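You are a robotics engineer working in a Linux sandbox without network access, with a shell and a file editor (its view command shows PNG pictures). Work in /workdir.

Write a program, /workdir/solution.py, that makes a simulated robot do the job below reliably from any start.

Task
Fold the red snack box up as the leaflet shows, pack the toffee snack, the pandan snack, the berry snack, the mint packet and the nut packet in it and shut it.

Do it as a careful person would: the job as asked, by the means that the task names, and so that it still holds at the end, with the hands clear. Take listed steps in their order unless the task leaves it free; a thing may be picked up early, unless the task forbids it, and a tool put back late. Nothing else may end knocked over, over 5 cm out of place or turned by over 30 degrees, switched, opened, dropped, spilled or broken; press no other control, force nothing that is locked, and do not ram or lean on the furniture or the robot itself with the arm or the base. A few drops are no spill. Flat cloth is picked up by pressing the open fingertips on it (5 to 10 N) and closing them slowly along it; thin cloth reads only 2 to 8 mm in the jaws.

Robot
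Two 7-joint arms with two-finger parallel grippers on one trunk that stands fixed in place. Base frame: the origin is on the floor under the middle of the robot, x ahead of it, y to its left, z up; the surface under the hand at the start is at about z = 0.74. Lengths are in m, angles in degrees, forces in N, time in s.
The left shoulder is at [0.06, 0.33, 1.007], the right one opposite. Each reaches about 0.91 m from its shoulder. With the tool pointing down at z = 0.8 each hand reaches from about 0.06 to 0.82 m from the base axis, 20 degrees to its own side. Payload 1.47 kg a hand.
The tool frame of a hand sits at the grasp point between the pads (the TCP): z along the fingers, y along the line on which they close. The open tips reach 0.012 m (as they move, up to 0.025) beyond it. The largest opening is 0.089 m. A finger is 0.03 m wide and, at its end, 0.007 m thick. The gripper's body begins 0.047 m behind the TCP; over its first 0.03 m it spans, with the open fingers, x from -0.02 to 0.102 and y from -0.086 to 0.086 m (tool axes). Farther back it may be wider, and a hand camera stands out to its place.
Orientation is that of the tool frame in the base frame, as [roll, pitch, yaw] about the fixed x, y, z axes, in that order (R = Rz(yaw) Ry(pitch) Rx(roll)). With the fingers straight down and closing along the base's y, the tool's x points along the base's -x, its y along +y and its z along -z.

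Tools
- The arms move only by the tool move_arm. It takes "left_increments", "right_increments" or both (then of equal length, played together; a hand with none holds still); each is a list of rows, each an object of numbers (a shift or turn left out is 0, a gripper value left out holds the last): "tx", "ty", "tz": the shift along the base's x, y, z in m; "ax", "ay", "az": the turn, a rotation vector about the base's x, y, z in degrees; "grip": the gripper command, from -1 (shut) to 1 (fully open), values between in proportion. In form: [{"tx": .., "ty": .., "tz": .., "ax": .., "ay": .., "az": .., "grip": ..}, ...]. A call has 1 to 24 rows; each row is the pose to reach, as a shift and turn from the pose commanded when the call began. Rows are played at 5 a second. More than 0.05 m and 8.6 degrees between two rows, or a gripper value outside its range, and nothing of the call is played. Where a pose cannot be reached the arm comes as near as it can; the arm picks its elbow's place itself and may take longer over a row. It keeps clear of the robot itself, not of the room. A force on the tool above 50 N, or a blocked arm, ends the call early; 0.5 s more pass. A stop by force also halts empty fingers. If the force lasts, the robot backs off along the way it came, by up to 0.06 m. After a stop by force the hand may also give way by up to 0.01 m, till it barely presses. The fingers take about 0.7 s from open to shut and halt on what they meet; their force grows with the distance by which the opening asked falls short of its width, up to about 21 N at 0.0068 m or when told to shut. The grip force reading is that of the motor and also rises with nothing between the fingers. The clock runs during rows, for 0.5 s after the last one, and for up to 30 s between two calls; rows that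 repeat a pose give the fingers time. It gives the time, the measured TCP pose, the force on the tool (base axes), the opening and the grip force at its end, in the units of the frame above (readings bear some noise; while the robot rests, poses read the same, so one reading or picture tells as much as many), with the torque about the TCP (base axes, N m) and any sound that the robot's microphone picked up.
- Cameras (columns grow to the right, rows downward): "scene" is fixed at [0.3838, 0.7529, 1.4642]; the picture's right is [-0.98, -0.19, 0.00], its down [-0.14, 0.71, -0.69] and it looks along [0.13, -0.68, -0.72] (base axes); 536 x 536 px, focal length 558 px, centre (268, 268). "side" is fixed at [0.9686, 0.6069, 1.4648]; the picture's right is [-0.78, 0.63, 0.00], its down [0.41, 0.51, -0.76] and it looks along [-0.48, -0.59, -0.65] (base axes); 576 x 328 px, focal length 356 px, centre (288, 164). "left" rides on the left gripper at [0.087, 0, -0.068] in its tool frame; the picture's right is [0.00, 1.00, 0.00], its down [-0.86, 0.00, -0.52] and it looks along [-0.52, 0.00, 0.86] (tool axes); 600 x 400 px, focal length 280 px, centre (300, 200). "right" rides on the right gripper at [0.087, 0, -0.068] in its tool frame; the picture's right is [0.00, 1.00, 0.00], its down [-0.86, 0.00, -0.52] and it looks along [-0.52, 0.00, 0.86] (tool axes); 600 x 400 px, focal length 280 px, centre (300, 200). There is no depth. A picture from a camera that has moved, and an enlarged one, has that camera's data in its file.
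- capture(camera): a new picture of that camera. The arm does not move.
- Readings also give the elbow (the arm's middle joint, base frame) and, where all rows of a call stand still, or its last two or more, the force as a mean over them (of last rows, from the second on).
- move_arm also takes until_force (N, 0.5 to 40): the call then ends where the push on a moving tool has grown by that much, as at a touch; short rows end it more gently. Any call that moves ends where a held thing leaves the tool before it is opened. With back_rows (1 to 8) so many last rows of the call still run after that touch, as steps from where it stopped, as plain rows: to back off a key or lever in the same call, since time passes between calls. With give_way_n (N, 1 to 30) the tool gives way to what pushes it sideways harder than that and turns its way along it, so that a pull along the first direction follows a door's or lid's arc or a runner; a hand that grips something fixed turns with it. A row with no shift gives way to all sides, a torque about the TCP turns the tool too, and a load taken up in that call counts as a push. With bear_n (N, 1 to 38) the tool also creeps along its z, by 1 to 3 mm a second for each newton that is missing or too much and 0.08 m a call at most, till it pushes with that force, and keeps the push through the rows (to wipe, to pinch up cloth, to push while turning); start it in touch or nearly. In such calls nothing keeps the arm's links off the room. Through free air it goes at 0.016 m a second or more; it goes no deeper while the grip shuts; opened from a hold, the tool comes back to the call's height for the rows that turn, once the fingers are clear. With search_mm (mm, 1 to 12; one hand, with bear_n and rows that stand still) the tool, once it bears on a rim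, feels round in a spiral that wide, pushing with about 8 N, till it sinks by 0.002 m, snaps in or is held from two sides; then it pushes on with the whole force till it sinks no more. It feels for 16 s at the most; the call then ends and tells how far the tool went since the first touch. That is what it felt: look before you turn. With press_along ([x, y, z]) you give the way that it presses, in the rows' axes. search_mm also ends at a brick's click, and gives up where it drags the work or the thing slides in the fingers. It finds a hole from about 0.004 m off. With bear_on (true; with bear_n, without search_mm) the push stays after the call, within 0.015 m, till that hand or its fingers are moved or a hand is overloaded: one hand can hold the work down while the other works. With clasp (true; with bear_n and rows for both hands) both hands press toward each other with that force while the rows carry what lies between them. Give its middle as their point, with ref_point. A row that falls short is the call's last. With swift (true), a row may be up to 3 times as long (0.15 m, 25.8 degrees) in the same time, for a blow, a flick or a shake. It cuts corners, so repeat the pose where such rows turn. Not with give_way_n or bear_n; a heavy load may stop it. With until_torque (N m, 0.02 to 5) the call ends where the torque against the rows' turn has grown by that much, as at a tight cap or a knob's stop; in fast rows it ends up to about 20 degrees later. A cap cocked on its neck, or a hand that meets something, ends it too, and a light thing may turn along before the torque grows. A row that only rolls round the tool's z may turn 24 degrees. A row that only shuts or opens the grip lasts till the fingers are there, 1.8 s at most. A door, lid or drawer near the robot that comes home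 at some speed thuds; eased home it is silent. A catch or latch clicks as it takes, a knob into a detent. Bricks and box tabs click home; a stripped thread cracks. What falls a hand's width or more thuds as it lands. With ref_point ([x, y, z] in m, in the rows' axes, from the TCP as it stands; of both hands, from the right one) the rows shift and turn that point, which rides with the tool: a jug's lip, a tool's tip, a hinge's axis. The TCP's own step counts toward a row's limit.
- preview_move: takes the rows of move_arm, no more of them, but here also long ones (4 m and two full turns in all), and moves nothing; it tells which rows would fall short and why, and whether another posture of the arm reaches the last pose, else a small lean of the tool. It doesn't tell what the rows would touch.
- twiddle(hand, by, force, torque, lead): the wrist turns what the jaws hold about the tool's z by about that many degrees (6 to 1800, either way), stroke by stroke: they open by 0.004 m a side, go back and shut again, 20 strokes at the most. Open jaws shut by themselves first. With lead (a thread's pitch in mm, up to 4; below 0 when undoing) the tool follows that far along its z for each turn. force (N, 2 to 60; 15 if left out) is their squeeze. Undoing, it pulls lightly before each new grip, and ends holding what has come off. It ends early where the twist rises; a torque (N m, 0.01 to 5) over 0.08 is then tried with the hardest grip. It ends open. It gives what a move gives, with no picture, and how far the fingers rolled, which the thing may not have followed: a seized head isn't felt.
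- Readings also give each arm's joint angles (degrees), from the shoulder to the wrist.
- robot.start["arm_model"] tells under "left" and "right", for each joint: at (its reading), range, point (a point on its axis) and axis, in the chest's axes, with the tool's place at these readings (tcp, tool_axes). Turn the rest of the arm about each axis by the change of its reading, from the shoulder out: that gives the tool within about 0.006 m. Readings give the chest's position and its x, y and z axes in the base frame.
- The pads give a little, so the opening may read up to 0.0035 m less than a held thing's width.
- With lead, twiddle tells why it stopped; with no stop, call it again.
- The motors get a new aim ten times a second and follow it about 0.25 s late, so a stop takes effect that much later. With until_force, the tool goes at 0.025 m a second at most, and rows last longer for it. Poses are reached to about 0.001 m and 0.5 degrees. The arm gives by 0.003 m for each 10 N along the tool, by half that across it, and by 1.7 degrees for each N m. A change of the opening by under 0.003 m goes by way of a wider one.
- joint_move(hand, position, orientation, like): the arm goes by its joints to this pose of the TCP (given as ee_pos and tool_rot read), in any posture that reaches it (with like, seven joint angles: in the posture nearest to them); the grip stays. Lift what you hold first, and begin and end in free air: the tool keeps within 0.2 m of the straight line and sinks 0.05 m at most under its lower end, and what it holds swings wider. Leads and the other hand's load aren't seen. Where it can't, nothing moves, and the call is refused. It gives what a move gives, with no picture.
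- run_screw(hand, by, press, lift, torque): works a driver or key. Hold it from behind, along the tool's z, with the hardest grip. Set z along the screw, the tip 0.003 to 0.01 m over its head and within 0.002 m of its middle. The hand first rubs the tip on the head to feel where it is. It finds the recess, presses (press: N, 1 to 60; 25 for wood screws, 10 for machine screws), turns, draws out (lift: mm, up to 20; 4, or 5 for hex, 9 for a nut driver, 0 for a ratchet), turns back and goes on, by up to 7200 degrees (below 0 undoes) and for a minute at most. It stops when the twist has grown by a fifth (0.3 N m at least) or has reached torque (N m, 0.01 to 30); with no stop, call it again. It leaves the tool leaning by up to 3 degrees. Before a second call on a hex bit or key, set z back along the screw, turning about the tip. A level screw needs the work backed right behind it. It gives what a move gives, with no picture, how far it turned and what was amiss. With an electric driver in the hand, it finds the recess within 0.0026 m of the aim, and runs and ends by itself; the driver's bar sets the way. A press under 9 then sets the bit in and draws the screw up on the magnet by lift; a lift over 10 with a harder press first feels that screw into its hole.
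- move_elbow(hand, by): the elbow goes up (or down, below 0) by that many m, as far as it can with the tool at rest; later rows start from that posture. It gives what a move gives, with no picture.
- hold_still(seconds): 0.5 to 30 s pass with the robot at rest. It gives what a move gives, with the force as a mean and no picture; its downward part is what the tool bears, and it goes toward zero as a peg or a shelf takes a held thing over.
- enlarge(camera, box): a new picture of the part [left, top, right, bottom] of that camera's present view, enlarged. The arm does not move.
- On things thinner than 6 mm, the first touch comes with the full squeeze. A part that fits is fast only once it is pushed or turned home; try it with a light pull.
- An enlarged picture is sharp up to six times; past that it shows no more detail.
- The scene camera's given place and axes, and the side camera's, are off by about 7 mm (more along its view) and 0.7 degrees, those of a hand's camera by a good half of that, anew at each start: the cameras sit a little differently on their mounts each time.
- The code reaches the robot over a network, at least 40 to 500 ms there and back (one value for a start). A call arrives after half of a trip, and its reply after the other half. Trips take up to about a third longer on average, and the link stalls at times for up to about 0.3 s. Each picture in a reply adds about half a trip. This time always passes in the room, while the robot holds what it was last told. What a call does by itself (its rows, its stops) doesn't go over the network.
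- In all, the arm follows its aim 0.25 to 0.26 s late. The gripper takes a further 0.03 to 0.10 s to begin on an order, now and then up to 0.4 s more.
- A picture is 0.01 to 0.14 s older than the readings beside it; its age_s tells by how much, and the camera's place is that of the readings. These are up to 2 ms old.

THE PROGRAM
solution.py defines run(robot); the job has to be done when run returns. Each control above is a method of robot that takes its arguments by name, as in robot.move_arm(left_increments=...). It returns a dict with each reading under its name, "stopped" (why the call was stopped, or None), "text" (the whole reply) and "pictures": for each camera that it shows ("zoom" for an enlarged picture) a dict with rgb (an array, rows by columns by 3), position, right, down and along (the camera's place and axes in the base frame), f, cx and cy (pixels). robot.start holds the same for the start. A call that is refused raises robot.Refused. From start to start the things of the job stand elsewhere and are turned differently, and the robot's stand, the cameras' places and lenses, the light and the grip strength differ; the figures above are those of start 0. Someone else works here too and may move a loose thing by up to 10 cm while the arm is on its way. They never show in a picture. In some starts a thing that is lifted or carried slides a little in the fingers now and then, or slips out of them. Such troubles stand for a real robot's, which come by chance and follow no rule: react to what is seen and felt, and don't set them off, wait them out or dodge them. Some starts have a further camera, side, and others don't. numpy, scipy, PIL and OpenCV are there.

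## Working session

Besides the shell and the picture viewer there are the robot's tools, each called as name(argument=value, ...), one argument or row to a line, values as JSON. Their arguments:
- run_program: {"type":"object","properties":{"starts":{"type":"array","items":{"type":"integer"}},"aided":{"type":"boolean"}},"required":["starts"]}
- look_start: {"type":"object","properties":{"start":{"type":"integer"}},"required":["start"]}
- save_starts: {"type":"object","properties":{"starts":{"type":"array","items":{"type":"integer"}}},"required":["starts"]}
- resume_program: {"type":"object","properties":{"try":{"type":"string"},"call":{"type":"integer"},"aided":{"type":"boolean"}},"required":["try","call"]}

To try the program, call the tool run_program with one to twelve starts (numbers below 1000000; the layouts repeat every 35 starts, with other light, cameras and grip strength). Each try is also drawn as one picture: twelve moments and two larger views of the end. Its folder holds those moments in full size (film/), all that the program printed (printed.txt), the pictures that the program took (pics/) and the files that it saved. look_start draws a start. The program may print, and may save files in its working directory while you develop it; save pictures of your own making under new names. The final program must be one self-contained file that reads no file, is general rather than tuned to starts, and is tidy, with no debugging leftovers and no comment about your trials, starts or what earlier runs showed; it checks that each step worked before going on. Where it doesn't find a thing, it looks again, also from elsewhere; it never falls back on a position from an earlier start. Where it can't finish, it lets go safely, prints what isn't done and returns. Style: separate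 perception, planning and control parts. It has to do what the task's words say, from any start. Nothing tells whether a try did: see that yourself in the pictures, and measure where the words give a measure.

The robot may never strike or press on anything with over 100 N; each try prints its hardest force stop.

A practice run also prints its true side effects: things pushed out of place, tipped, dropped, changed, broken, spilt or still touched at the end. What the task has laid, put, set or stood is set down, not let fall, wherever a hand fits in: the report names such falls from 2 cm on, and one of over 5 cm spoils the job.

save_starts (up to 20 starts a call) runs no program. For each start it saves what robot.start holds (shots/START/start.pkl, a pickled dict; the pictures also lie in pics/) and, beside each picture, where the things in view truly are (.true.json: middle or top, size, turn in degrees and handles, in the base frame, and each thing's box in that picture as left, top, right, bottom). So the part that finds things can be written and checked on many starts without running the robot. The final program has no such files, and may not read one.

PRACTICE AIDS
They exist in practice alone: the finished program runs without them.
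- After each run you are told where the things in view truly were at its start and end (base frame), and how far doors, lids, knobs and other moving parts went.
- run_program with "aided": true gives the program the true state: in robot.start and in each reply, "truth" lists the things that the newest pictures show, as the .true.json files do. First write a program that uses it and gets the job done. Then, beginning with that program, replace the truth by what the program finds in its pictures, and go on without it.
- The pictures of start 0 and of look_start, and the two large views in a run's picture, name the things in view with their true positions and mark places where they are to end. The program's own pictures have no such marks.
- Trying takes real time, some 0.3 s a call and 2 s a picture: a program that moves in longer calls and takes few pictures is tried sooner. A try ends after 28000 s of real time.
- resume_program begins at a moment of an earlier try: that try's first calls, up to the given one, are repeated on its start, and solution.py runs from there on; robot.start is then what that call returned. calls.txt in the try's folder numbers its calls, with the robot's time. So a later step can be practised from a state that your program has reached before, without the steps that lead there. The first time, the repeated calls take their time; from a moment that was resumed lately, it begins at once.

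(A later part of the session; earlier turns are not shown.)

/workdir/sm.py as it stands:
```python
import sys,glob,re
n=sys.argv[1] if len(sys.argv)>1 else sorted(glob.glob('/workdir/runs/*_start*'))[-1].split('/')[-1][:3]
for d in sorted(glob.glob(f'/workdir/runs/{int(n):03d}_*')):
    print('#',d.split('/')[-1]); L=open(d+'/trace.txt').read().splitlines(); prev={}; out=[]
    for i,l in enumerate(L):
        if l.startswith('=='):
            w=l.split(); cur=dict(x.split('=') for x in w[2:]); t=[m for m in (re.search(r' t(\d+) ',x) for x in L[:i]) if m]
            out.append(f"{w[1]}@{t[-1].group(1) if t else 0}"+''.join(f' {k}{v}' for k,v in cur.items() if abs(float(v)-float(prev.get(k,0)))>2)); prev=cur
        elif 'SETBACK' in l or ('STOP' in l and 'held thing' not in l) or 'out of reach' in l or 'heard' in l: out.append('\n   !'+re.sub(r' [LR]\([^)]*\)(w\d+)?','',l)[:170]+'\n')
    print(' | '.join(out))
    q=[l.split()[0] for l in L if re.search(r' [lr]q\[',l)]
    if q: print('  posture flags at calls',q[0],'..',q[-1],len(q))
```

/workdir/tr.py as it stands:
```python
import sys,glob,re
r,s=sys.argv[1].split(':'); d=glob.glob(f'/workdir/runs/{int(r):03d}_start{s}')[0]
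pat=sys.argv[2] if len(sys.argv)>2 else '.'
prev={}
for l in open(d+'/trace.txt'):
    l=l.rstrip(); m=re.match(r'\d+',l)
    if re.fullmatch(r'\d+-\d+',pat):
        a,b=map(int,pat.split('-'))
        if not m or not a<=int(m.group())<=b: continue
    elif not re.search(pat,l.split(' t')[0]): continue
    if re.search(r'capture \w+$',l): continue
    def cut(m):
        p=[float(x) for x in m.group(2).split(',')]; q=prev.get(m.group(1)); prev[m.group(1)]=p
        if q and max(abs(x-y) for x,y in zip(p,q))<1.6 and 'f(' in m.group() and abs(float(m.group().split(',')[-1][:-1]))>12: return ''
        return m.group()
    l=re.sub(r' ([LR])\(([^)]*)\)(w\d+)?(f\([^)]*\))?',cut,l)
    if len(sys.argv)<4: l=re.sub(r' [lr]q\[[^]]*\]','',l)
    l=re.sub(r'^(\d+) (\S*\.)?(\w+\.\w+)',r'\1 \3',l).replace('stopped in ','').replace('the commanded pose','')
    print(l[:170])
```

run_program(
  starts=[3,0,16,1,33],
  aided=true,
)

```text
start 3: the program ran to its end; ended at 347 s after 174 calls; force stops 0; side effects: none; picture: runs/055_start3/film.png
truly, at the start (base frame, m): red snack box middle [0.57, -0.011, 0.741], turned 8.0 degrees; toffee snack middle [0.435, -0.213, 0.749], turned -6.0 degrees; red snack box inside top [0.57, -0.009, 0.743], turned 8.0 degrees; pandan snack middle [0.514, -0.358, 0.749], turned -91.0 degrees; berry snack middle [0.667, -0.256, 0.749], turned 157.0 degrees; mint packet middle [0.499, 0.465, 0.749], turned 154.0 degrees; nut packet middle [0.58, 0.44, 0.75], turned 95.0 degrees; red snack box left front ear middle [0.469, -0.134, 0.741], turned to -0.0 degrees (shut 90.0, open 0.0); red snack box left lid wing middle [0.432, 0.186, 0.741], turned to 0.0 degrees (shut 90.0, open 0.0); red snack box left back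 ear middle [0.437, 0.079, 0.741], turned to 0.0 degrees (shut 90.0, open 0.0); red snack box left side middle [0.453, -0.028, 0.741], turned to 0.0 degrees (shut 90.0, open 0.0); red snack box wall top middle [0.59, -0.147, 0.741], turned to -0.0 degrees (shut 90.0, open 0.0); red snack box inner wall middle [0.595, -0.176, 0.741], turned to -0.0 degrees (shut 90.0, open 0.0); red snack box front wall middle [0.586, -0.118, 0.741], turned to -0.0 degrees (shut 90.0, open 0.0); red snack box lid middle [0.539, 0.198, 0.741], turned to 0.0 degrees (shut 90.0, open 0.0); red snack box back wall middle [0.554, 0.097, 0.741], turned to -0.0 degrees (shut 90.0, open 0.0)
truly, at the end (base frame, m): red snack box middle [0.476, -0.019, 0.741], turned -1.0 degrees; toffee snack middle [0.43, -0.319, 0.749], turned 90.0 degrees; red snack box inside top [0.476, -0.017, 0.743], turned -1.0 degrees; pandan snack middle [0.514, -0.358, 0.749], turned -91.0 degrees; berry snack middle [0.667, -0.256, 0.749], turned 157.0 degrees; mint packet middle [0.499, 0.465, 0.749], turned 154.0 degrees; nut packet middle [0.58, 0.44, 0.75], turned 95.0 degrees; red snack box wall top middle [0.474, -0.098, 0.796], turned to 69.8 degrees (shut 90.0, open 0.0); red snack box inner wall middle [0.474, -0.093, 0.771], turned to 105.8 degrees (shut 90.0, open 0.0); red snack box right back ear middle [0.54, 0.062, 0.769], turned to 82.7 degrees (shut 90.0, open 0.0); red snack box front wall middle [0.474, -0.101, 0.768], turned to 89.6 degrees (shut 90.0, open 0.0); red snack box left back ear middle [0.414, 0.064, 0.768], turned to 82.8 degrees (shut 90.0, open 0.0); red snack box back wall middle [0.477, 0.089, 0.742], turned to 0.0 degrees (shut 90.0, open 0.0); red snack box right side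 middle [0.568, -0.021, 0.768], turned to 88.9 degrees (shut 90.0, open 0.0); red snack box right front ear middle [0.537, -0.099, 0.769], turned to 89.6 degrees (shut 90.0, open 0.0); red snack box left side middle [0.384, -0.018, 0.768], turned to 89.1 degrees (shut 90.0, open 0.0)
truly, parts that move: red snack box left front ear turns from 90 (shut) to 0 (open) degrees: -0 at the start, -44.8 to 140.2 on the way, 89.6 at the end; red snack box left lid wing turns from 90 (shut) to 0 (open) degrees: 0 at the start, 0 to 0.2 on the way, 0.2 at the end; red snack box left back ear turns from 90 (shut) to 0 (open) degrees: 0 at the start, -44.7 to 145.4 on the way, 82.8 at the end; red snack box left side turns from 90 (shut) to 0 (open) degrees: 0 at the start, 0 to 151 on the way, 89.1 at the end; red snack box wall top turns from 90 (shut) to 0 (open) degrees: -0 at the start, -0 to 91.1 on the way, 69.8 at the end; red snack box inner wall turns from 90 (shut) to 0 (open) degrees: -0 at the start, -0.1 to 105.9 on the way, 105.8 at the end; red snack box front wall turns from 90 (shut) to 0 (open) degrees: -0 at the start, -0 to 90.3 on the way, 89.6 at the end; red snack box lid turns from 90 (shut) to 0 (open) degrees: 0 at the start, -0.1 to 0.1 on the way, -0.1 at the end
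SETBACK in front_over the tabs do not click home

start 0: the program ran to its end; ended at 328 s after 160 calls; force stops 0; side effects: none; picture: runs/055_start0/film.png
truly, at the start (base frame, m): red snack box middle [0.535, 0.119, 0.741], turned -176.0 degrees; toffee snack middle [0.687, -0.411, 0.749], turned 133.0 degrees; red snack box inside top [0.535, 0.117, 0.743], turned -176.0 degrees; pandan snack middle [0.433, -0.387, 0.749], turned -42.0 degrees; berry snack middle [0.43, -0.238, 0.749], turned 86.0 degrees; mint packet middle [0.369, 0.374, 0.749], turned 16.0 degrees; nut packet middle [0.721, 0.301, 0.75], turned 128.0 degrees; red snack box lid flap middle [0.556, -0.19, 0.741], turned to 0.0 degrees (shut 90.0, open 0.0); red snack box right lid wing middle [0.442, -0.103, 0.741], turned to 0.0 degrees (shut 90.0, open 0.0); red snack box lid middle [0.549, -0.092, 0.741], turned to 0.0 degrees (shut 90.0, open 0.0); red snack box right front ear middle [0.41, 0.218, 0.741], turned to -0.0 degrees (shut 90.0, open 0.0); red snack box right side middle [0.417, 0.111, 0.741], turned to 0.0 degrees (shut 90.0, open 0.0); red snack box front wall middle [0.528, 0.227, 0.741], turned to -0.0 degrees (shut 90.0, open 0.0); red snack box wall top middle [0.526, 0.256, 0.741], turned to -0.0 degrees (shut 90.0, open 0.0); red snack box inner wall middle [0.524, 0.286, 0.741], turned to -0.0 degrees (shut 90.0, open 0.0); red snack box left lid wing middle [0.657, -0.088, 0.741], turned to 0.0 degrees (shut 90.0, open 0.0)
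truly, at the end (base frame, m): red snack box middle [0.423, 0.095, 0.742], turned -177.0 degrees; toffee snack middle [0.687, -0.411, 0.749], turned 133.0 degrees; red snack box inside top [0.423, 0.093, 0.743], turned -177.0 degrees; pandan snack middle [0.433, -0.387, 0.749], turned -42.0 degrees; berry snack middle [0.539, -0.34, 0.749], turned 0.0 degrees; mint packet middle [0.369, 0.374, 0.749], turned 16.0 degrees; nut packet middle [0.721, 0.301, 0.75], turned 128.0 degrees; red snack box inner wall middle [0.418, 0.183, 0.795], turned to 59.3 degrees (shut 90.0, open 0.0); red snack box left back ear middle [0.491, 0.016, 0.77], turned to 82.3 degrees (shut 90.0, open 0.0); red snack box right back ear middle [0.364, 0.011, 0.769], turned to 85.1 degrees (shut 90.0, open 0.0); red snack box wall top middle [0.417, 0.209, 0.786], turned to 56.0 degrees (shut 90.0, open 0.0); red snack box back wall middle [0.428, -0.013, 0.742], turned to -0.0 degrees (shut 90.0, open 0.0); red snack box left side middle [0.516, 0.1, 0.768], turned to 86.4 degrees (shut 90.0, open 0.0); red snack box front wall middle [0.417, 0.193, 0.762], turned to 50.8 degrees (shut 90.0, open 0.0); red snack box right side middle [0.331, 0.09, 0.768], turned to 88.7 degrees (shut 90.0, open 0.0); red snack box left front ear middle [0.482, 0.179, 0.77], turned to 84.4 degrees (shut 90.0, open 0.0)
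truly, parts that move: red snack box lid flap turns from 90 (shut) to 0 (open) degrees: 0 at the start, 0 to 0.1 on the way, 0.1 at the end; red snack box right lid wing turns from 90 (shut) to 0 (open) degrees: 0 at the start, 0 to 0.2 on the way, 0.1 at the end; red snack box lid turns from 90 (shut) to 0 (open) degrees: 0 at the start, -0.1 to 0.1 on the way, -0.1 at the end; red snack box right front ear turns from 90 (shut) to 0 (open) degrees: -0 at the start, -56.7 to 140.5 on the way, 89.6 at the end; red snack box right side turns from 90 (shut) to 0 (open) degrees: 0 at the start, 0 to 154.3 on the way, 88.7 at the end; red snack box front wall turns from 90 (shut) to 0 (open) degrees: -0 at the start, -0 to 90.5 on the way, 50.8 at the end; red snack box wall top turns from 90 (shut) to 0 (open) degrees: -0 at the start, -0 to 98.4 on the way, 56 at the end; red snack box inner wall turns from 90 (shut) to 0 (open) degrees: -0 at the start, -0 to 101.3 on the way, 59.3 at the end
SETBACK in front_over the tabs do not click home

start 16: the program ran to its end; ended at 650 s after 277 calls; force stops 0; side effects: none; picture: runs/055_start16/film.png
truly, at the start (base frame, m): red snack box middle [0.639, -0.01, 0.741], turned 166.0 degrees; toffee snack middle [0.641, -0.393, 0.749], turned 180.0 degrees; red snack box inside top [0.639, -0.012, 0.743], turned 166.0 degrees; pandan snack middle [0.54, -0.453, 0.749], turned -78.0 degrees; berry snack middle [0.81, -0.438, 0.749], turned 146.0 degrees; mint packet middle [0.599, 0.333, 0.749], turned 134.0 degrees; nut packet middle [0.738, 0.259, 0.75], turned -67.0 degrees; red snack box right side middle [0.525, 0.019, 0.741], turned to 0.0 degrees (shut 90.0, open 0.0); red snack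 box right front ear middle [0.551, 0.124, 0.741], turned to -0.0 degrees (shut 90.0, open 0.0); red snack box right back ear middle [0.498, -0.085, 0.741], turned to 0.0 degrees (shut 90.0, open 0.0); red snack box front wall middle [0.666, 0.095, 0.741], turned to -0.0 degrees (shut 90.0, open 0.0); red snack box wall top middle [0.673, 0.124, 0.741], turned to -0.0 degrees (shut 90.0, open 0.0); red snack box inner wall middle [0.681, 0.152, 0.741], turned to -0.0 degrees (shut 90.0, open 0.0); red snack box back wall middle [0.612, -0.115, 0.741], turned to -0.0 degrees (shut 90.0, open 0.0); red snack box right lid wing middle [0.482, -0.191, 0.741], turned to 0.0 degrees (shut 90.0, open 0.0); red snack box left side middle [0.754, -0.039, 0.741], turned to 0.0 degrees (shut 90.0, open 0.0)
truly, at the end (base frame, m): red snack box middle [0.522, 0.06, 0.741], turned 179.0 degrees; toffee snack middle [0.553, 0.057, 0.752], turned -91.0 degrees; red snack box inside top [0.522, 0.058, 0.743], turned 179.0 degrees; pandan snack middle [0.489, 0.06, 0.752], turned 89.0 degrees; berry snack middle [0.554, 0.058, 0.77], turned -91.0 degrees; mint packet middle [0.49, 0.089, 0.77], turned -1.0 degrees; nut packet middle [0.489, 0.03, 0.771], turned 179.0 degrees; red snack box lid flap middle [0.517, -0.223, 0.763], turned to 101.2 degrees (shut 90.0, open 0.0); red snack box right lid wing middle [0.433, -0.153, 0.762], turned to 93.9 degrees (shut 90.0, open 0.0); red snack box right front ear middle [0.461, 0.14, 0.769], turned to 89.6 degrees (shut 90.0, open 0.0); red snack box wall top middle [0.524, 0.138, 0.795], turned to 81.9 degrees (shut 90.0, open 0.0); red snack box front wall middle [0.524, 0.142, 0.768], turned to 89.5 degrees (shut 90.0, open 0.0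); red snack box inner wall middle [0.524, 0.135, 0.769], turned to 97.2 degrees (shut 90.0, open 0.0); red snack box lid middle [0.518, -0.151, 0.742], turned to -0.0 degrees (shut 90.0, open 0.0); red snack box left lid wing middle [0.602, -0.156, 0.762], turned to 98.6 degrees (shut 90.0, open 0.0); red snack box left front ear middle [0.586, 0.137, 0.769], turned to 89.6 degrees (shut 90.0, open 0.0)
truly, parts that move: red snack box right side turns from 90 (shut) to 0 (open) degrees: 0 at the start, 0 to 149.8 on the way, 88.8 at the end; red snack box right front ear turns from 90 (shut) to 0 (open) degrees: -0 at the start, -39.9 to 140.8 on the way, 89.6 at the end; red snack box right back ear turns from 90 (shut) to 0 (open) degrees: 0 at the start, -39.8 to 145.8 on the way, 84.1 at the end; red snack box front wall turns from 90 (shut) to 0 (open) degrees: -0 at the start, -0 to 92.7 on the way, 89.5 at the end; red snack box wall top turns from 90 (shut) to 0 (open) degrees: -0 at the start, -0 to 82.2 on the way, 81.9 at the end; red snack box inner wall turns from 90 (shut) to 0 (open) degrees: -0 at the start, -0 to 122.5 on the way, 97.2 at the end; red snack box back wall turns from 90 (shut) to 0 (open) degrees: -0 at the start, -0.2 to 3.3 on the way, 0 at the end; red snack box right lid wing turns from 90 (shut) to 0 (open) degrees: 0 at the start, 0 to 160.4 on the way, 93.9 at the end
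SETBACK in shut back wall down

start 1: the program ran to its end; ended at 288 s after 153 calls; force stops 0; side effects: none; picture: runs/055_start1/film.png
truly, at the start (base frame, m): red snack box middle [0.465, 0.045, 0.741], turned -4.0 degrees; toffee snack middle [0.53, -0.344, 0.749], turned 90.0 degrees; red snack box inside top [0.465, 0.046, 0.743], turned -4.0 degrees; pandan snack middle [0.411, -0.317, 0.749], turned 142.0 degrees; berry snack middle [0.642, -0.246, 0.749], turned -45.0 degrees; mint packet middle [0.37, 0.378, 0.749], turned -159.0 degrees; nut packet middle [0.486, 0.535, 0.75], turned -150.0 degrees; red snack box inner wall middle [0.453, -0.123, 0.741], turned to -0.0 degrees (shut 90.0, open 0.0); red snack box wall top middle [0.455, -0.093, 0.741], turned to -0.0 degrees (shut 90.0, open 0.0); red snack box front wall middle [0.457, -0.063, 0.741], turned to -0.0 degrees (shut 90.0, open 0.0); red snack box left front ear middle [0.34, -0.054, 0.741], turned to -0.0 degrees (shut 90.0, open 0.0); red snack box right front ear middle [0.575, -0.071, 0.741], turned to -0.0 degrees (shut 90.0, open 0.0); red snack box left back ear middle [0.355, 0.16, 0.741], turned to 0.0 degrees (shut 90.0, open 0.0); red snack box back wall middle [0.473, 0.152, 0.741], turned to -0.0 degrees (shut 90.0, open 0.0); red snack box left lid wing middle [0.374, 0.266, 0.741], turned to 0.0 degrees (shut 90.0, open 0.0); red snack box lid middle [0.481, 0.255, 0.741], turned to 0.0 degrees (shut 90.0, open 0.0)
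truly, at the end (base frame, m): red snack box middle [0.422, -0.004, 0.741], turned -2.0 degrees; toffee snack middle [0.53, -0.344, 0.749], turned 90.0 degrees; red snack box inside top [0.422, -0.003, 0.743], turned -2.0 degrees; pandan snack middle [0.411, -0.317, 0.749], turned 142.0 degrees; berry snack middle [0.642, -0.246, 0.749], turned -45.0 degrees; mint packet middle [0.379, 0.421, 0.749], turned -90.0 degrees; nut packet middle [0.486, 0.535, 0.75], turned -150.0 degrees; red snack box wall top middle [0.42, -0.083, 0.796], turned to 69.9 degrees (shut 90.0, open 0.0); red snack box inner wall middle [0.42, -0.078, 0.771], turned to 107.1 degrees (shut 90.0, open 0.0); red snack box right back ear middle [0.488, 0.075, 0.768], turned to 83.0 degrees (shut 90.0, open 0.0); red snack box front wall middle [0.419, -0.086, 0.768], turned to 89.7 degrees (shut 90.0, open 0.0); red snack box left back ear middle [0.363, 0.079, 0.768], turned to 83.6 degrees (shut 90.0, open 0.0); red snack box back wall middle [0.426, 0.104, 0.742], turned to 0.0 degrees (shut 90.0, open 0.0); red snack box right side middle [0.514, -0.008, 0.768], turned to 89.4 degrees (shut 90.0, open 0.0); red snack box right front ear middle [0.482, -0.085, 0.768], turned to 89.6 degrees (shut 90.0, open 0.0); red snack box left side middle [0.331, -0.001, 0.768], turned to 89.6 degrees (shut 90.0, open 0.0)
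truly, parts that move: red snack box inner wall turns from 90 (shut) to 0 (open) degrees: -0 at the start, -0 to 107.2 on the way, 107.1 at the end; red snack box wall top turns from 90 (shut) to 0 (open) degrees: -0 at the start, -0 to 93.3 on the way, 69.9 at the end; red snack box front wall turns from 90 (shut) to 0 (open) degrees: -0 at the start, -0 to 89.7 on the way, 89.7 at the end; red snack box left front ear turns from 90 (shut) to 0 (open) degrees: -0 at the start, -57.6 to 138.5 on the way, 89.6 at the end; red snack box right front ear turns from 90 (shut) to 0 (open) degrees: -0 at the start, -38.6 to 138 on the way, 89.6 at the end; red snack box left back ear turns from 90 (shut) to 0 (open) degrees: 0 at the start, -57.6 to 147.4 on the way, 83.6 at the end; red snack box back wall turns from 90 (shut) to 0 (open) degrees: -0 at the start, -0.1 to 0.3 on the way, 0 at the end; red snack box left lid wing turns from 90 (shut) to 0 (open) degrees: 0 at the start, 0 to 0.2 on the way, 0.2 at the end
SETBACK in front_over the tabs do not click home

start 33: the program ran to its end; ended at 68 s after 37 calls; force stops 0; side effects: none; picture: runs/055_start33/film.png
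truly, at the start (base frame, m): red snack box middle [0.58, -0.169, 0.741], turned -13.0 degrees; toffee snack middle [0.667, -0.507, 0.749], turned -101.0 degrees; red snack box inside top [0.58, -0.168, 0.743], turned -13.0 degrees; pandan snack middle [0.478, -0.459, 0.749], turned 90.0 degrees; berry snack middle [0.799, -0.366, 0.749], turned -14.0 degrees; mint packet middle [0.509, 0.35, 0.749], turned 66.0 degrees; nut packet middle [0.534, 0.443, 0.75], turned 85.0 degrees; red snack box left lid wing middle [0.525, 0.065, 0.741], turned to 0.0 degrees (shut 90.0, open 0.0); red snack box lid middle [0.629, 0.036, 0.741], turned to 0.0 degrees (shut 90.0, open 0.0); red snack box lid flap middle [0.652, 0.132, 0.741], turned to 0.0 degrees (shut 90.0, open 0.0); red snack box left back ear middle [0.49, -0.037, 0.741], turned to 0.0 degrees (shut 90.0, open 0.0); red snack box back wall middle [0.605, -0.064, 0.741], turned to -0.0 degrees (shut 90.0, open 0.0); red snack box left front ear middle [0.44, -0.246, 0.741], turned to -0.0 degrees (shut 90.0, open 0.0); red snack box inner wall middle [0.541, -0.332, 0.741], turned to -0.0 degrees (shut 90.0, open 0.0); red snack box wall top middle [0.548, -0.304, 0.741], turned to -0.0 degrees (shut 90.0, open 0.0); red snack box right lid wing middle [0.734, 0.015, 0.741], turned to 0.0 degrees (shut 90.0, open 0.0)
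truly, at the end (base frame, m): red snack box middle [0.474, -0.134, 0.742], turned -2.0 degrees; toffee snack middle [0.667, -0.507, 0.749], turned -101.0 degrees; red snack box inside top [0.474, -0.132, 0.743], turned -2.0 degrees; pandan snack middle [0.478, -0.459, 0.749], turned 90.0 degrees; berry snack middle [0.799, -0.366, 0.749], turned -14.0 degrees; mint packet middle [0.509, 0.35, 0.749], turned 66.0 degrees; nut packet middle [0.534, 0.443, 0.75], turned 85.0 degrees; red snack box front wall middle [0.471, -0.242, 0.742], turned to -0.0 degrees (shut 90.0, open 0.0); red snack box lid middle [0.481, 0.077, 0.741], turned to 0.0 degrees (shut 90.0, open 0.0); red snack box wall top middle [0.47, -0.272, 0.742], turned to 0.4 degrees (shut 90.0, open 0.0); red snack box inner wall middle [0.469, -0.302, 0.742], turned to -0.0 degrees (shut 90.0, open 0.0); red snack box left lid wing middle [0.374, 0.084, 0.742], turned to 0.2 degrees (shut 90.0, open 0.0); red snack box back wall middle [0.478, -0.026, 0.742], turned to -0.0 degrees (shut 90.0, open 0.0); red snack box lid flap middle [0.484, 0.175, 0.742], turned to 0.3 degrees (shut 90.0, open 0.0); red snack box left front ear middle [0.353, -0.238, 0.742], turned to 0.1 degrees (shut 90.0, open 0.0); red snack box right front ear middle [0.589, -0.245, 0.742], turned to 0.1 degrees (shut 90.0, open 0.0)
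truly, parts that move: red snack box left lid wing turns from 90 (shut) to 0 (open) degrees: 0 at the start, 0 to 0.2 on the way, 0.2 at the end; red snack box lid turns from 90 (shut) to 0 (open) degrees: 0 at the start, 0 to 0.1 on the way, 0 at the end; red snack box lid flap turns from 90 (shut) to 0 (open) degrees: 0 at the start, 0 to 0.3 on the way, 0.3 at the end; red snack box left back ear turns from 90 (shut) to 0 (open) degrees: 0 at the start, 0 to 0 on the way, -0 at the end; red snack box back wall turns from 90 (shut) to 0 (open) degrees: -0 at the start, -0.1 to -0 on the way, -0 at the end; red snack box left front ear turns from 90 (shut) to 0 (open) degrees: -0 at the start, -0 to 0.1 on the way, 0.1 at the end; red snack box inner wall turns from 90 (shut) to 0 (open) degrees: -0 at the start, -0 to -0 on the way, -0 at the end; red snack box wall top turns from 90 (shut) to 0 (open) degrees: -0 at the start, -0 to 0.4 on the way, 0.4 at the end
SETBACK in slide_blank the blank does not slide into place
```

```bash
cd /workdir; python sm.py
```

```text
# 055_start0
clear@25 | slide_blank@54 | near_side@94 rfe-28 rs88 rbe-28 | far_side@147 lfe-12 ls85 lbe-12 | front_ears@191 rfe80 rs85 lfe81 ls82 | back_ears@232 rs82 rbe85 lbe83 | front_up@255 F59 T36 I8 | 
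   !SETBACK the tabs do not click home

  posture flags at calls 9 .. 159 50
# 055_start1
clear@22 | slide_blank@37 | near_side@74 lfe-28 lbe-28 ls88 | far_side@124 rfe-16 rbe-16 rs86 | front_ears@163 lfe79 rfe78 ls84 rs82 | back_ears@202 lbe84 rbe83 | front_up@224 I10 T42 F55 | 
   !SETBACK the tabs do not click home

# 055_start16
clear@0 | slide_blank@32 | near_side@73 rs86 rfe-18 rbe-18 | far_side@129 ls85 lfe-12 lbe-12 | front_ears@173 rs83 rfe80 ls82 lfe80 | back_ears@218 rbe84 lbe84 | front_up@244 rfe86 F74 T7 I6 | 
   !118 front_over.<genexpr>.press_home t278f(-7.4,12.2,25.4)f(-0.1,-4.8,23.6) heard=click, click *click I=100 T=80 | heard: click, click
 | front_over@289 rs89 rfe90 F90 T82 I97 ls89 lfe90 | back_wall@341 fl10 | lay_back@348 | far_wing@394 lw99 | flap@443 fl101 | near_wing@487 rw94 | stand_up@505 | pack@649 | 
   !SETBACK back wall down

# 055_start3
clear@27 | slide_blank@76 | near_side@114 lfe-20 lbe-20 ls87 | far_side@167 rfe-12 rs85 rbe-12 | front_ears@208 lfe80 ls83 rfe79 rs82 | back_ears@249 lbe83 rbe83 | front_up@272 T38 I9 F58 | 
   !SETBACK the tabs do not click home

  posture flags at calls 19 .. 45 8
# 055_start33
clear@0 | 
   !SETBACK the blank does not slide into place

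  posture flags at calls 3 .. 35 25
```

```bash
cd /workdir && python tr.py 55:3 'front_up|front_over' | head -42; echo; python tr.py 55:16 back_wall | head -14;  echo; python tr.py 55:33 slide | grep -v travel | head -40
```

```text
118 hoist.meet_edge t260 L(-3,22,7.4)w53f(-3.5,1.3,26.7) R(-0,-216,0.1)f(-1.5,-3.3,6.0)
119 hoist.meet_edge t262 R(0,-207,0.2)f(1.0,-6.8,7.1)
120 front_up.hoist t264 R(-0,-206,10.7)f(2.4,-8.0,0.8) I=2 T=2 F=3
121 front_up.hoist t266 R(-1,-198,30.3)f(0.9,-6.1,1.0) I=10 T=11 F=10
122 front_up.hoist t268 R(-1,-184,41.8)f(-0.0,-7.0,2.9) I=16 T=34 F=4
123 front_up.hoist t270 R(-1,-148,69.3)f(-0.3,-1.8,-0.6) I=10 T=41 F=32
124 front_up.hoist t272 R(0,-114,91.7)f(0.5,-1.4,1.0) T=38 F=58 ls=81 lfe=82
== front_up lfe=82 lbe=83 ls=81 T=38 I=9 F=58 rfe=79 rs=80 rbe=83
125 front_over t274 R(-1,-95,99.0)f(0.1,-1.7,0.0) I=8 F=69 rs=79 lfe=85
126 front_over t276 R(-1,-52,98.6) T=36 F=87 lfe=89
127 front_over t277 R(-1,-51,99.7)f(-0.6,-0.6,2.5) F=84
128 front_over t279 R(-1,-52,95.7)f(-1.2,0.0,2.7) I=12 T=45 F=78 lfe=87
129 front_over t280 R(-1,-41,84.1)f(0.4,0.2,3.6) I=14 T=57 F=80
130 front_over t282 R(-0,-31,71.4)f(2.4,1.7,4.6) I=20 T=62 F=85 lfe=94 rfe=97
131 front_over t283 R(-0,-24,58.5)f(-0.6,1.3,4.1) I=26 T=67 F=90 lfe=99 rfe=102 ls=86
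132 front_over t285 R(-0,-25,45.1)f(0.4,-0.7,2.3) I=48 lfe=94 rfe=94
133 front_over t286 R(-0,-31,31.9)f(0.4,-0.3,5.7) I=49 T=85 F=88 lfe=89 rfe=89 ls=89
134 front_over t287 R(0,-42,23.3)f(-1.2,-2.0,7.5) I=67 T=88
135 front_over t289 R(-0,-47,19.9)f(1.2,9.8,3.8) I=71 T=91
136 front_over t290 R(-2,-50,27.0)f(0.6,6.7,-0.1)
137 front_over t293 R(-3,-54,27.1)f(-3.1,5.7,0.1) I=69
138 front_over.<genexpr>.press_home t295 R(-3,-56,24.6)f(-6.1,15.6,12.2) I=71
139 front_over.<genexpr>.press_home t297 R(-1,-55,21.4)f(-4.8,15.2,16.8) box[0.478, -0.017, 0.741]1/0
140 front_over.<genexpr>.press_home t298 R(0,-55,18.1)f(-2.6,14.8,18.7)
141 front_over.<genexpr>.press_home t299 R(1,-54,16.0)f(-3.9,14.2,21.2)
142 front_over.<genexpr>.press_home t300 R(2,-53,13.7)f(-3.0,13.9,21.8)
143 front_over.<genexpr>.press_home t302 R(2,-53,12.0)f(-3.5,15.5,24.2)
144 front_over.<genexpr>.press_home t303 R(3,-52,9.1)f(-2.8,14.9,24.3) I=73
145 front_over.<genexpr>.press_home t304 R(3,-51,6.7)f(-3.6,13.9,23.7) T=89
146 front_over.<genexpr>.press_home t305 R(4,-51,4.4)f(-2.3,15.0,24.3)
147 front_over.<genexpr>.press_home t306 I=75
148 front_over.<genexpr>.press_home t308
149 front_over.<genexpr>.press_home t311 L(-3,17,7.4)w52f(-3.3,-6.9,24.7) R(-3,-66,14.7)f(1.3,12.6,-4.7) box[0.477, -0.023, 0.741]-1/0 I=101 F=89 T=72
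150 front_over.<genexpr>.press_home t313 R(-3,-66,14.1)f(-3.6,9.0,7.0)
151 front_over.<genexpr>.press_home t314 R(-2,-66,11.6)f(-2.8,12.9,9.9)
152 front_over.<genexpr>.press_home t315 R(-1,-65,9.5)f(-0.8,12.5,11.0)
153 front_over.<genexpr>.press_home t316 R(-0,-65,7.3)f(-0.3,14.9,11.9)
154 front_over.<genexpr>.press_home t318 R(0,-65,4.2)f(-0.2,12.9,11.8)
155 front_over.<genexpr>.press_home t319
156 front_over.<genexpr>.press_home t320 I=102
157 front_over.<genexpr>.press_home t321
158 front_over.<genexpr>.press_home t322

130 hoist.meet_edge t304 L(0,15,4.8)w63f(-4.0,-1.4,26.3) R(-0,356,0.1)f(-2.4,-1.0,4.7)
131 hoist.meet_edge t307 R(1,347,0.4)f(0.3,3.5,4.2)
132 hoist.meet_edge t309 R(0,347,0.5)f(0.6,7.0,5.6)
133 back_wall.hoist t311 R(0,347,11.9)f(0.8,5.6,0.1)
134 back_wall.hoist t313 R(1,341,31.1)f(0.0,7.7,1.1) B=3
135 back_wall.hoist t315 R(3,336,43.3)f(0.1,14.5,3.6) box[0.522, 0.055, 0.741]179/0 fl=8 B=1
136 back_wall.hoist t317 R(-0,311,79.5) fl=10
137 back_wall.hoist t320 R(-0,274,140.9)
138 back_wall.hoist t322 R(0,222,189.3)
139 back_wall.hoist t324 R(1,162,221.0)
140 back_wall.hoist t326 R(0,92,232.9)
141 back_wall.hoist t328 R(-0,45,227.6)
142 back_wall.wait t332
143 back_wall t336 R(-1,288,122.3)

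5 slide_blank t16 L(-130,202,3.0)f(3.8,0.2,7.8) R(-72,-96,2.6)f(3.5,-1.5,11.1) box[0.505, -0.142, 0.742]-10/0
6 slide_blank t17 L(-136,202,2.9)f(2.0,-0.3,7.3) R(-75,-95,2.7)f(3.6,-2.2,11.8) box[0.502, -0.141, 0.742]-10/0
7 slide_blank t19 L(-140,202,57.3) R(-81,-97,58.1) box[0.5, -0.141, 0.742]-10/0
10 slide_blank t26 L(-74,197,2.9)f(3.9,0.3,8.5) R(-8,-100,2.7)f(3.8,-1.5,13.3) box[0.485, -0.135, 0.742]-6/0
11 slide_blank t27 L(-80,197,56.7) R(-14,-102,54.6) box[0.483, -0.134, 0.742]-6/0
14 slide_blank t33 L(-38,195,3.1)f(4.3,0.5,7.7) R(0,-103,2.9)f(-0.6,0.9,10.2) box[0.481, -0.135, 0.741]-5/0
15 slide_blank t34 L(-44,195,57.3) R(-3,-106,58.6)
18 slide_blank t40 L(-30,198,3.0)f(4.6,0.4,8.3) R(1,-104,2.6)f(-2.9,-0.8,15.7) box[0.48, -0.135, 0.742]-4/0
19 slide_blank t41 L(-36,200,57.8) R(-0,-105,56.8)
22 slide_blank t46 L(-25,197,2.9)f(5.6,-0.0,8.3) R(0,-104,2.6)f(1.1,0.2,13.4)
23 slide_blank t48 L(-32,197,55.6) R(-3,-106,55.3) box[0.478, -0.134, 0.742]-4/0
26 slide_blank t52 L(-23,197,2.9)f(4.0,0.3,8.2) R(0,-104,2.8)f(-0.3,0.9,8.0) box[0.476, -0.135, 0.741]-3/0
27 slide_blank t54 L(-30,198,58.0) R(-0,-106,58.9)
30 slide_blank t59 L(-17,199,2.8)f(5.2,-0.0,8.5) R(-1,-104,2.8)f(-4.6,-2.1,16.2) box[0.475, -0.134, 0.742]-2/0
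31 slide_blank t60 L(-22,200,55.8) R(-1,-106,56.8)
34 slide_blank t65 L(-13,197,3.0)f(4.4,1.1,7.2) R(-0,-104,2.7)f(-2.1,-0.7,14.4)
35 slide_blank t66 L(-18,199,58.0) R(-2,-106,57.0)
```

```bash
cd /workdir && python tr.py 55:16 'front_over' | cut -c1-130 | sed 's/front_over.<genexpr>.//'; python tr.py 54:12 'front_over' | cut -c1-130 | sed 's/front_over.<genexpr>.//' | tail -22;  python tr.py 55:3 158-174 | cut -c1-130 | sed 's/front_over.<genexpr>.//'
```

```text
98 front_over t245 L(-0,-95,100.7)f(0.4,-1.8,-1.2) R(-2,22,7.2)w52f(-4.3,2.1,29.1) F=86 rfe=89
99 front_over t248 L(0,-53,102.5)f(1.2,-1.7,2.1) I=13 T=19 F=93 rfe=105
100 front_over t250 L(-0,-52,103.0)f(-0.9,-0.1,5.1) T=21 rfe=96
101 front_over t251 L(-0,-50,99.7)f(-1.6,2.6,6.5) I=15 T=29 F=88 rfe=90
102 front_over t252 L(-0,-41,86.4)f(0.5,0.1,4.0) I=17 T=47 F=86
103 front_over t254 L(0,-30,73.6)f(-1.2,1.0,3.6) I=30 T=45 F=90 rfe=96
104 front_over t256 L(1,-26,61.2)f(-1.1,-3.1,7.4) I=49 T=42 lfe=97
105 front_over t257 L(2,-25,50.2)f(0.5,-1.5,7.1) I=78 T=31 lfe=94 rfe=94
106 front_over t259 L(2,-27,41.3)f(-4.3,1.0,17.0) I=92 rs=83
107 front_over t260 L(3,-33,35.3)f(-2.9,5.9,17.2) I=101 F=89 lfe=89 rfe=89
108 front_over t262 L(3,-39,29.5)f(0.2,15.7,12.1) R(-1,20,7.5)w52f(-2.7,0.3,26.6) I=108 T=36 rs=85
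109 front_over t263 L(-1,-48,30.7)f(3.2,10.8,1.0) R(-2,18,7.5)w52f(-2.8,-2.8,25.4) box[0.522, 0.056, 0.741]179/0 I=110 T=41
110 front_over t267 L(-2,-54,29.8)f(-2.3,3.7,2.8) rs=87
111 press_home t268 L(-2,-61,24.7)f(-2.7,10.3,5.9) I=122 T=47 F=90
112 press_home t270 L(-0,-64,16.7)f(-0.1,9.7,4.4) T=56
113 press_home t272 L(-0,-65,11.3)f(-1.4,11.4,6.6) I=120 T=59
114 press_home t273 L(-0,-65,10.9)f(-1.1,12.8,10.3)
115 press_home t274 I=119 T=61
116 press_home t276 I=115 T=65
117 press_home t277 I=104 T=76 rs=89
118 press_home t278 heard=click, click *click I=100 T=80 | heard: click, click
119 press_home t279
120 press_home t281 I=97 T=82
121 front_over t285 L(0,-44,84.6) ls=89
122 front_over.unpress t287 R(-3,23,16.1)w50f(0.7,0.9,1.0) STOP row 5 (right hand): the held thing left the tool;   box[0.521, 0.0
123 front_over.unpress t289 R(0,20,50.7)w50
== front_over rs=89 rfe=90 rbe=84 F=90 T=82 I=97 ls=89 lfe=90 lbe=83
110 front_over t254 R(-1,-31,73.3)f(0.3,-0.2,2.7) I=38 T=38 F=90 lfe=95
111 front_over t255 R(-0,-27,62.4)f(0.1,-3.5,6.6) I=56 T=35 rfe=96
112 front_over t256 R(1,-26,53.3)f(-0.2,-2.6,11.1) I=80 T=25 lfe=93 rfe=93
113 front_over t258 R(1,-27,44.6)f(-5.0,0.8,20.8) I=93 T=23 ls=82
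114 front_over t259 R(2,-32,37.4)f(-4.4,9.3,23.1) I=102 T=26 lfe=89 rfe=89
115 front_over t261 R(2,-37,31.1)f(-2.6,18.5,17.9) I=107 T=32 ls=84
116 front_over t262 L(-1,21,7.6)w52f(-0.9,-4.5,24.1) R(-0,-46,31.5)f(1.6,12.5,1.4) box[0.563, -0.133, 0.741]0/0 I=109 T=36
117 front_over t265 R(-3,-54,29.2)f(-1.1,3.0,1.8) I=111 ls=86
118 press_home t267 R(-3,-61,23.9)f(-4.1,10.6,8.4) I=120 T=44
119 press_home t268 R(-1,-65,16.9)f(-0.9,8.9,6.2) I=123 T=53
120 press_home t270 R(-1,-66,10.8)f(-2.7,9.2,8.5) I=121 T=58 ls=88
121 press_home t271 T=60
122 press_home t272 I=119
123 press_home t273 I=115 T=65
124 press_home t275 I=103 T=78
125 press_home t276 heard=click, click *click I=99 T=80 | heard: click, click
126 press_home t277
127 press_home t278 I=97 T=82
128 front_over t282 R(-2,-46,84.8) rs=89
129 front_over.unpress t283 L(-3,28,15.5)w49 STOP row 5 (left hand): the held thing left the tool;  i box[0.562, -0.13, 0.742]0/0
130 front_over.unpress t285 L(2,19,51.4)w49f(0.4,1.8,-1.3) R(-1,-46,85.2)f(-0.1,-2.0,0.9)
== front_over lfe=90 ls=89 T=82 F=90 I=97 lbe=83 rfe=90 rs=89 rbe=83
158 press_home t322 L(-3,17,7.4)w52f(-1.7,-7.4,22.3) R(0,-65,2.5)f(-7.4,12.1,31.7)
159 press_home t324
160 press_home t327 R(-2,-67,15.3)f(0.4,5.7,-3.1) I=106 T=70
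161 press_home t328 R(-2,-67,12.6)f(-0.9,8.3,5.1)
162 press_home t330 R(-1,-67,9.8)f(-0.8,10.0,6.7)
163 press_home t331 R(-1,-67,8.7)f(-2.7,13.5,11.4)
164 press_home t332
165 press_home t334
166 press_home t335
167 press_home t336
168 press_home t337
169 press_home t338
170 press_home t340
171 front_over t343 L(-1,18,7.3)w52f(-0.4,-4.5,23.7) R(-2,-43,84.3) rs=89
172 front_over.unpress t345 L(-4,24,12.4)w51 STOP row 5 (left hand): the held thing left the tool;  i box[0.476, -0.019, 0.741]-1/
173 front_over.unpress t346 L(2,21,49.9)w51
```

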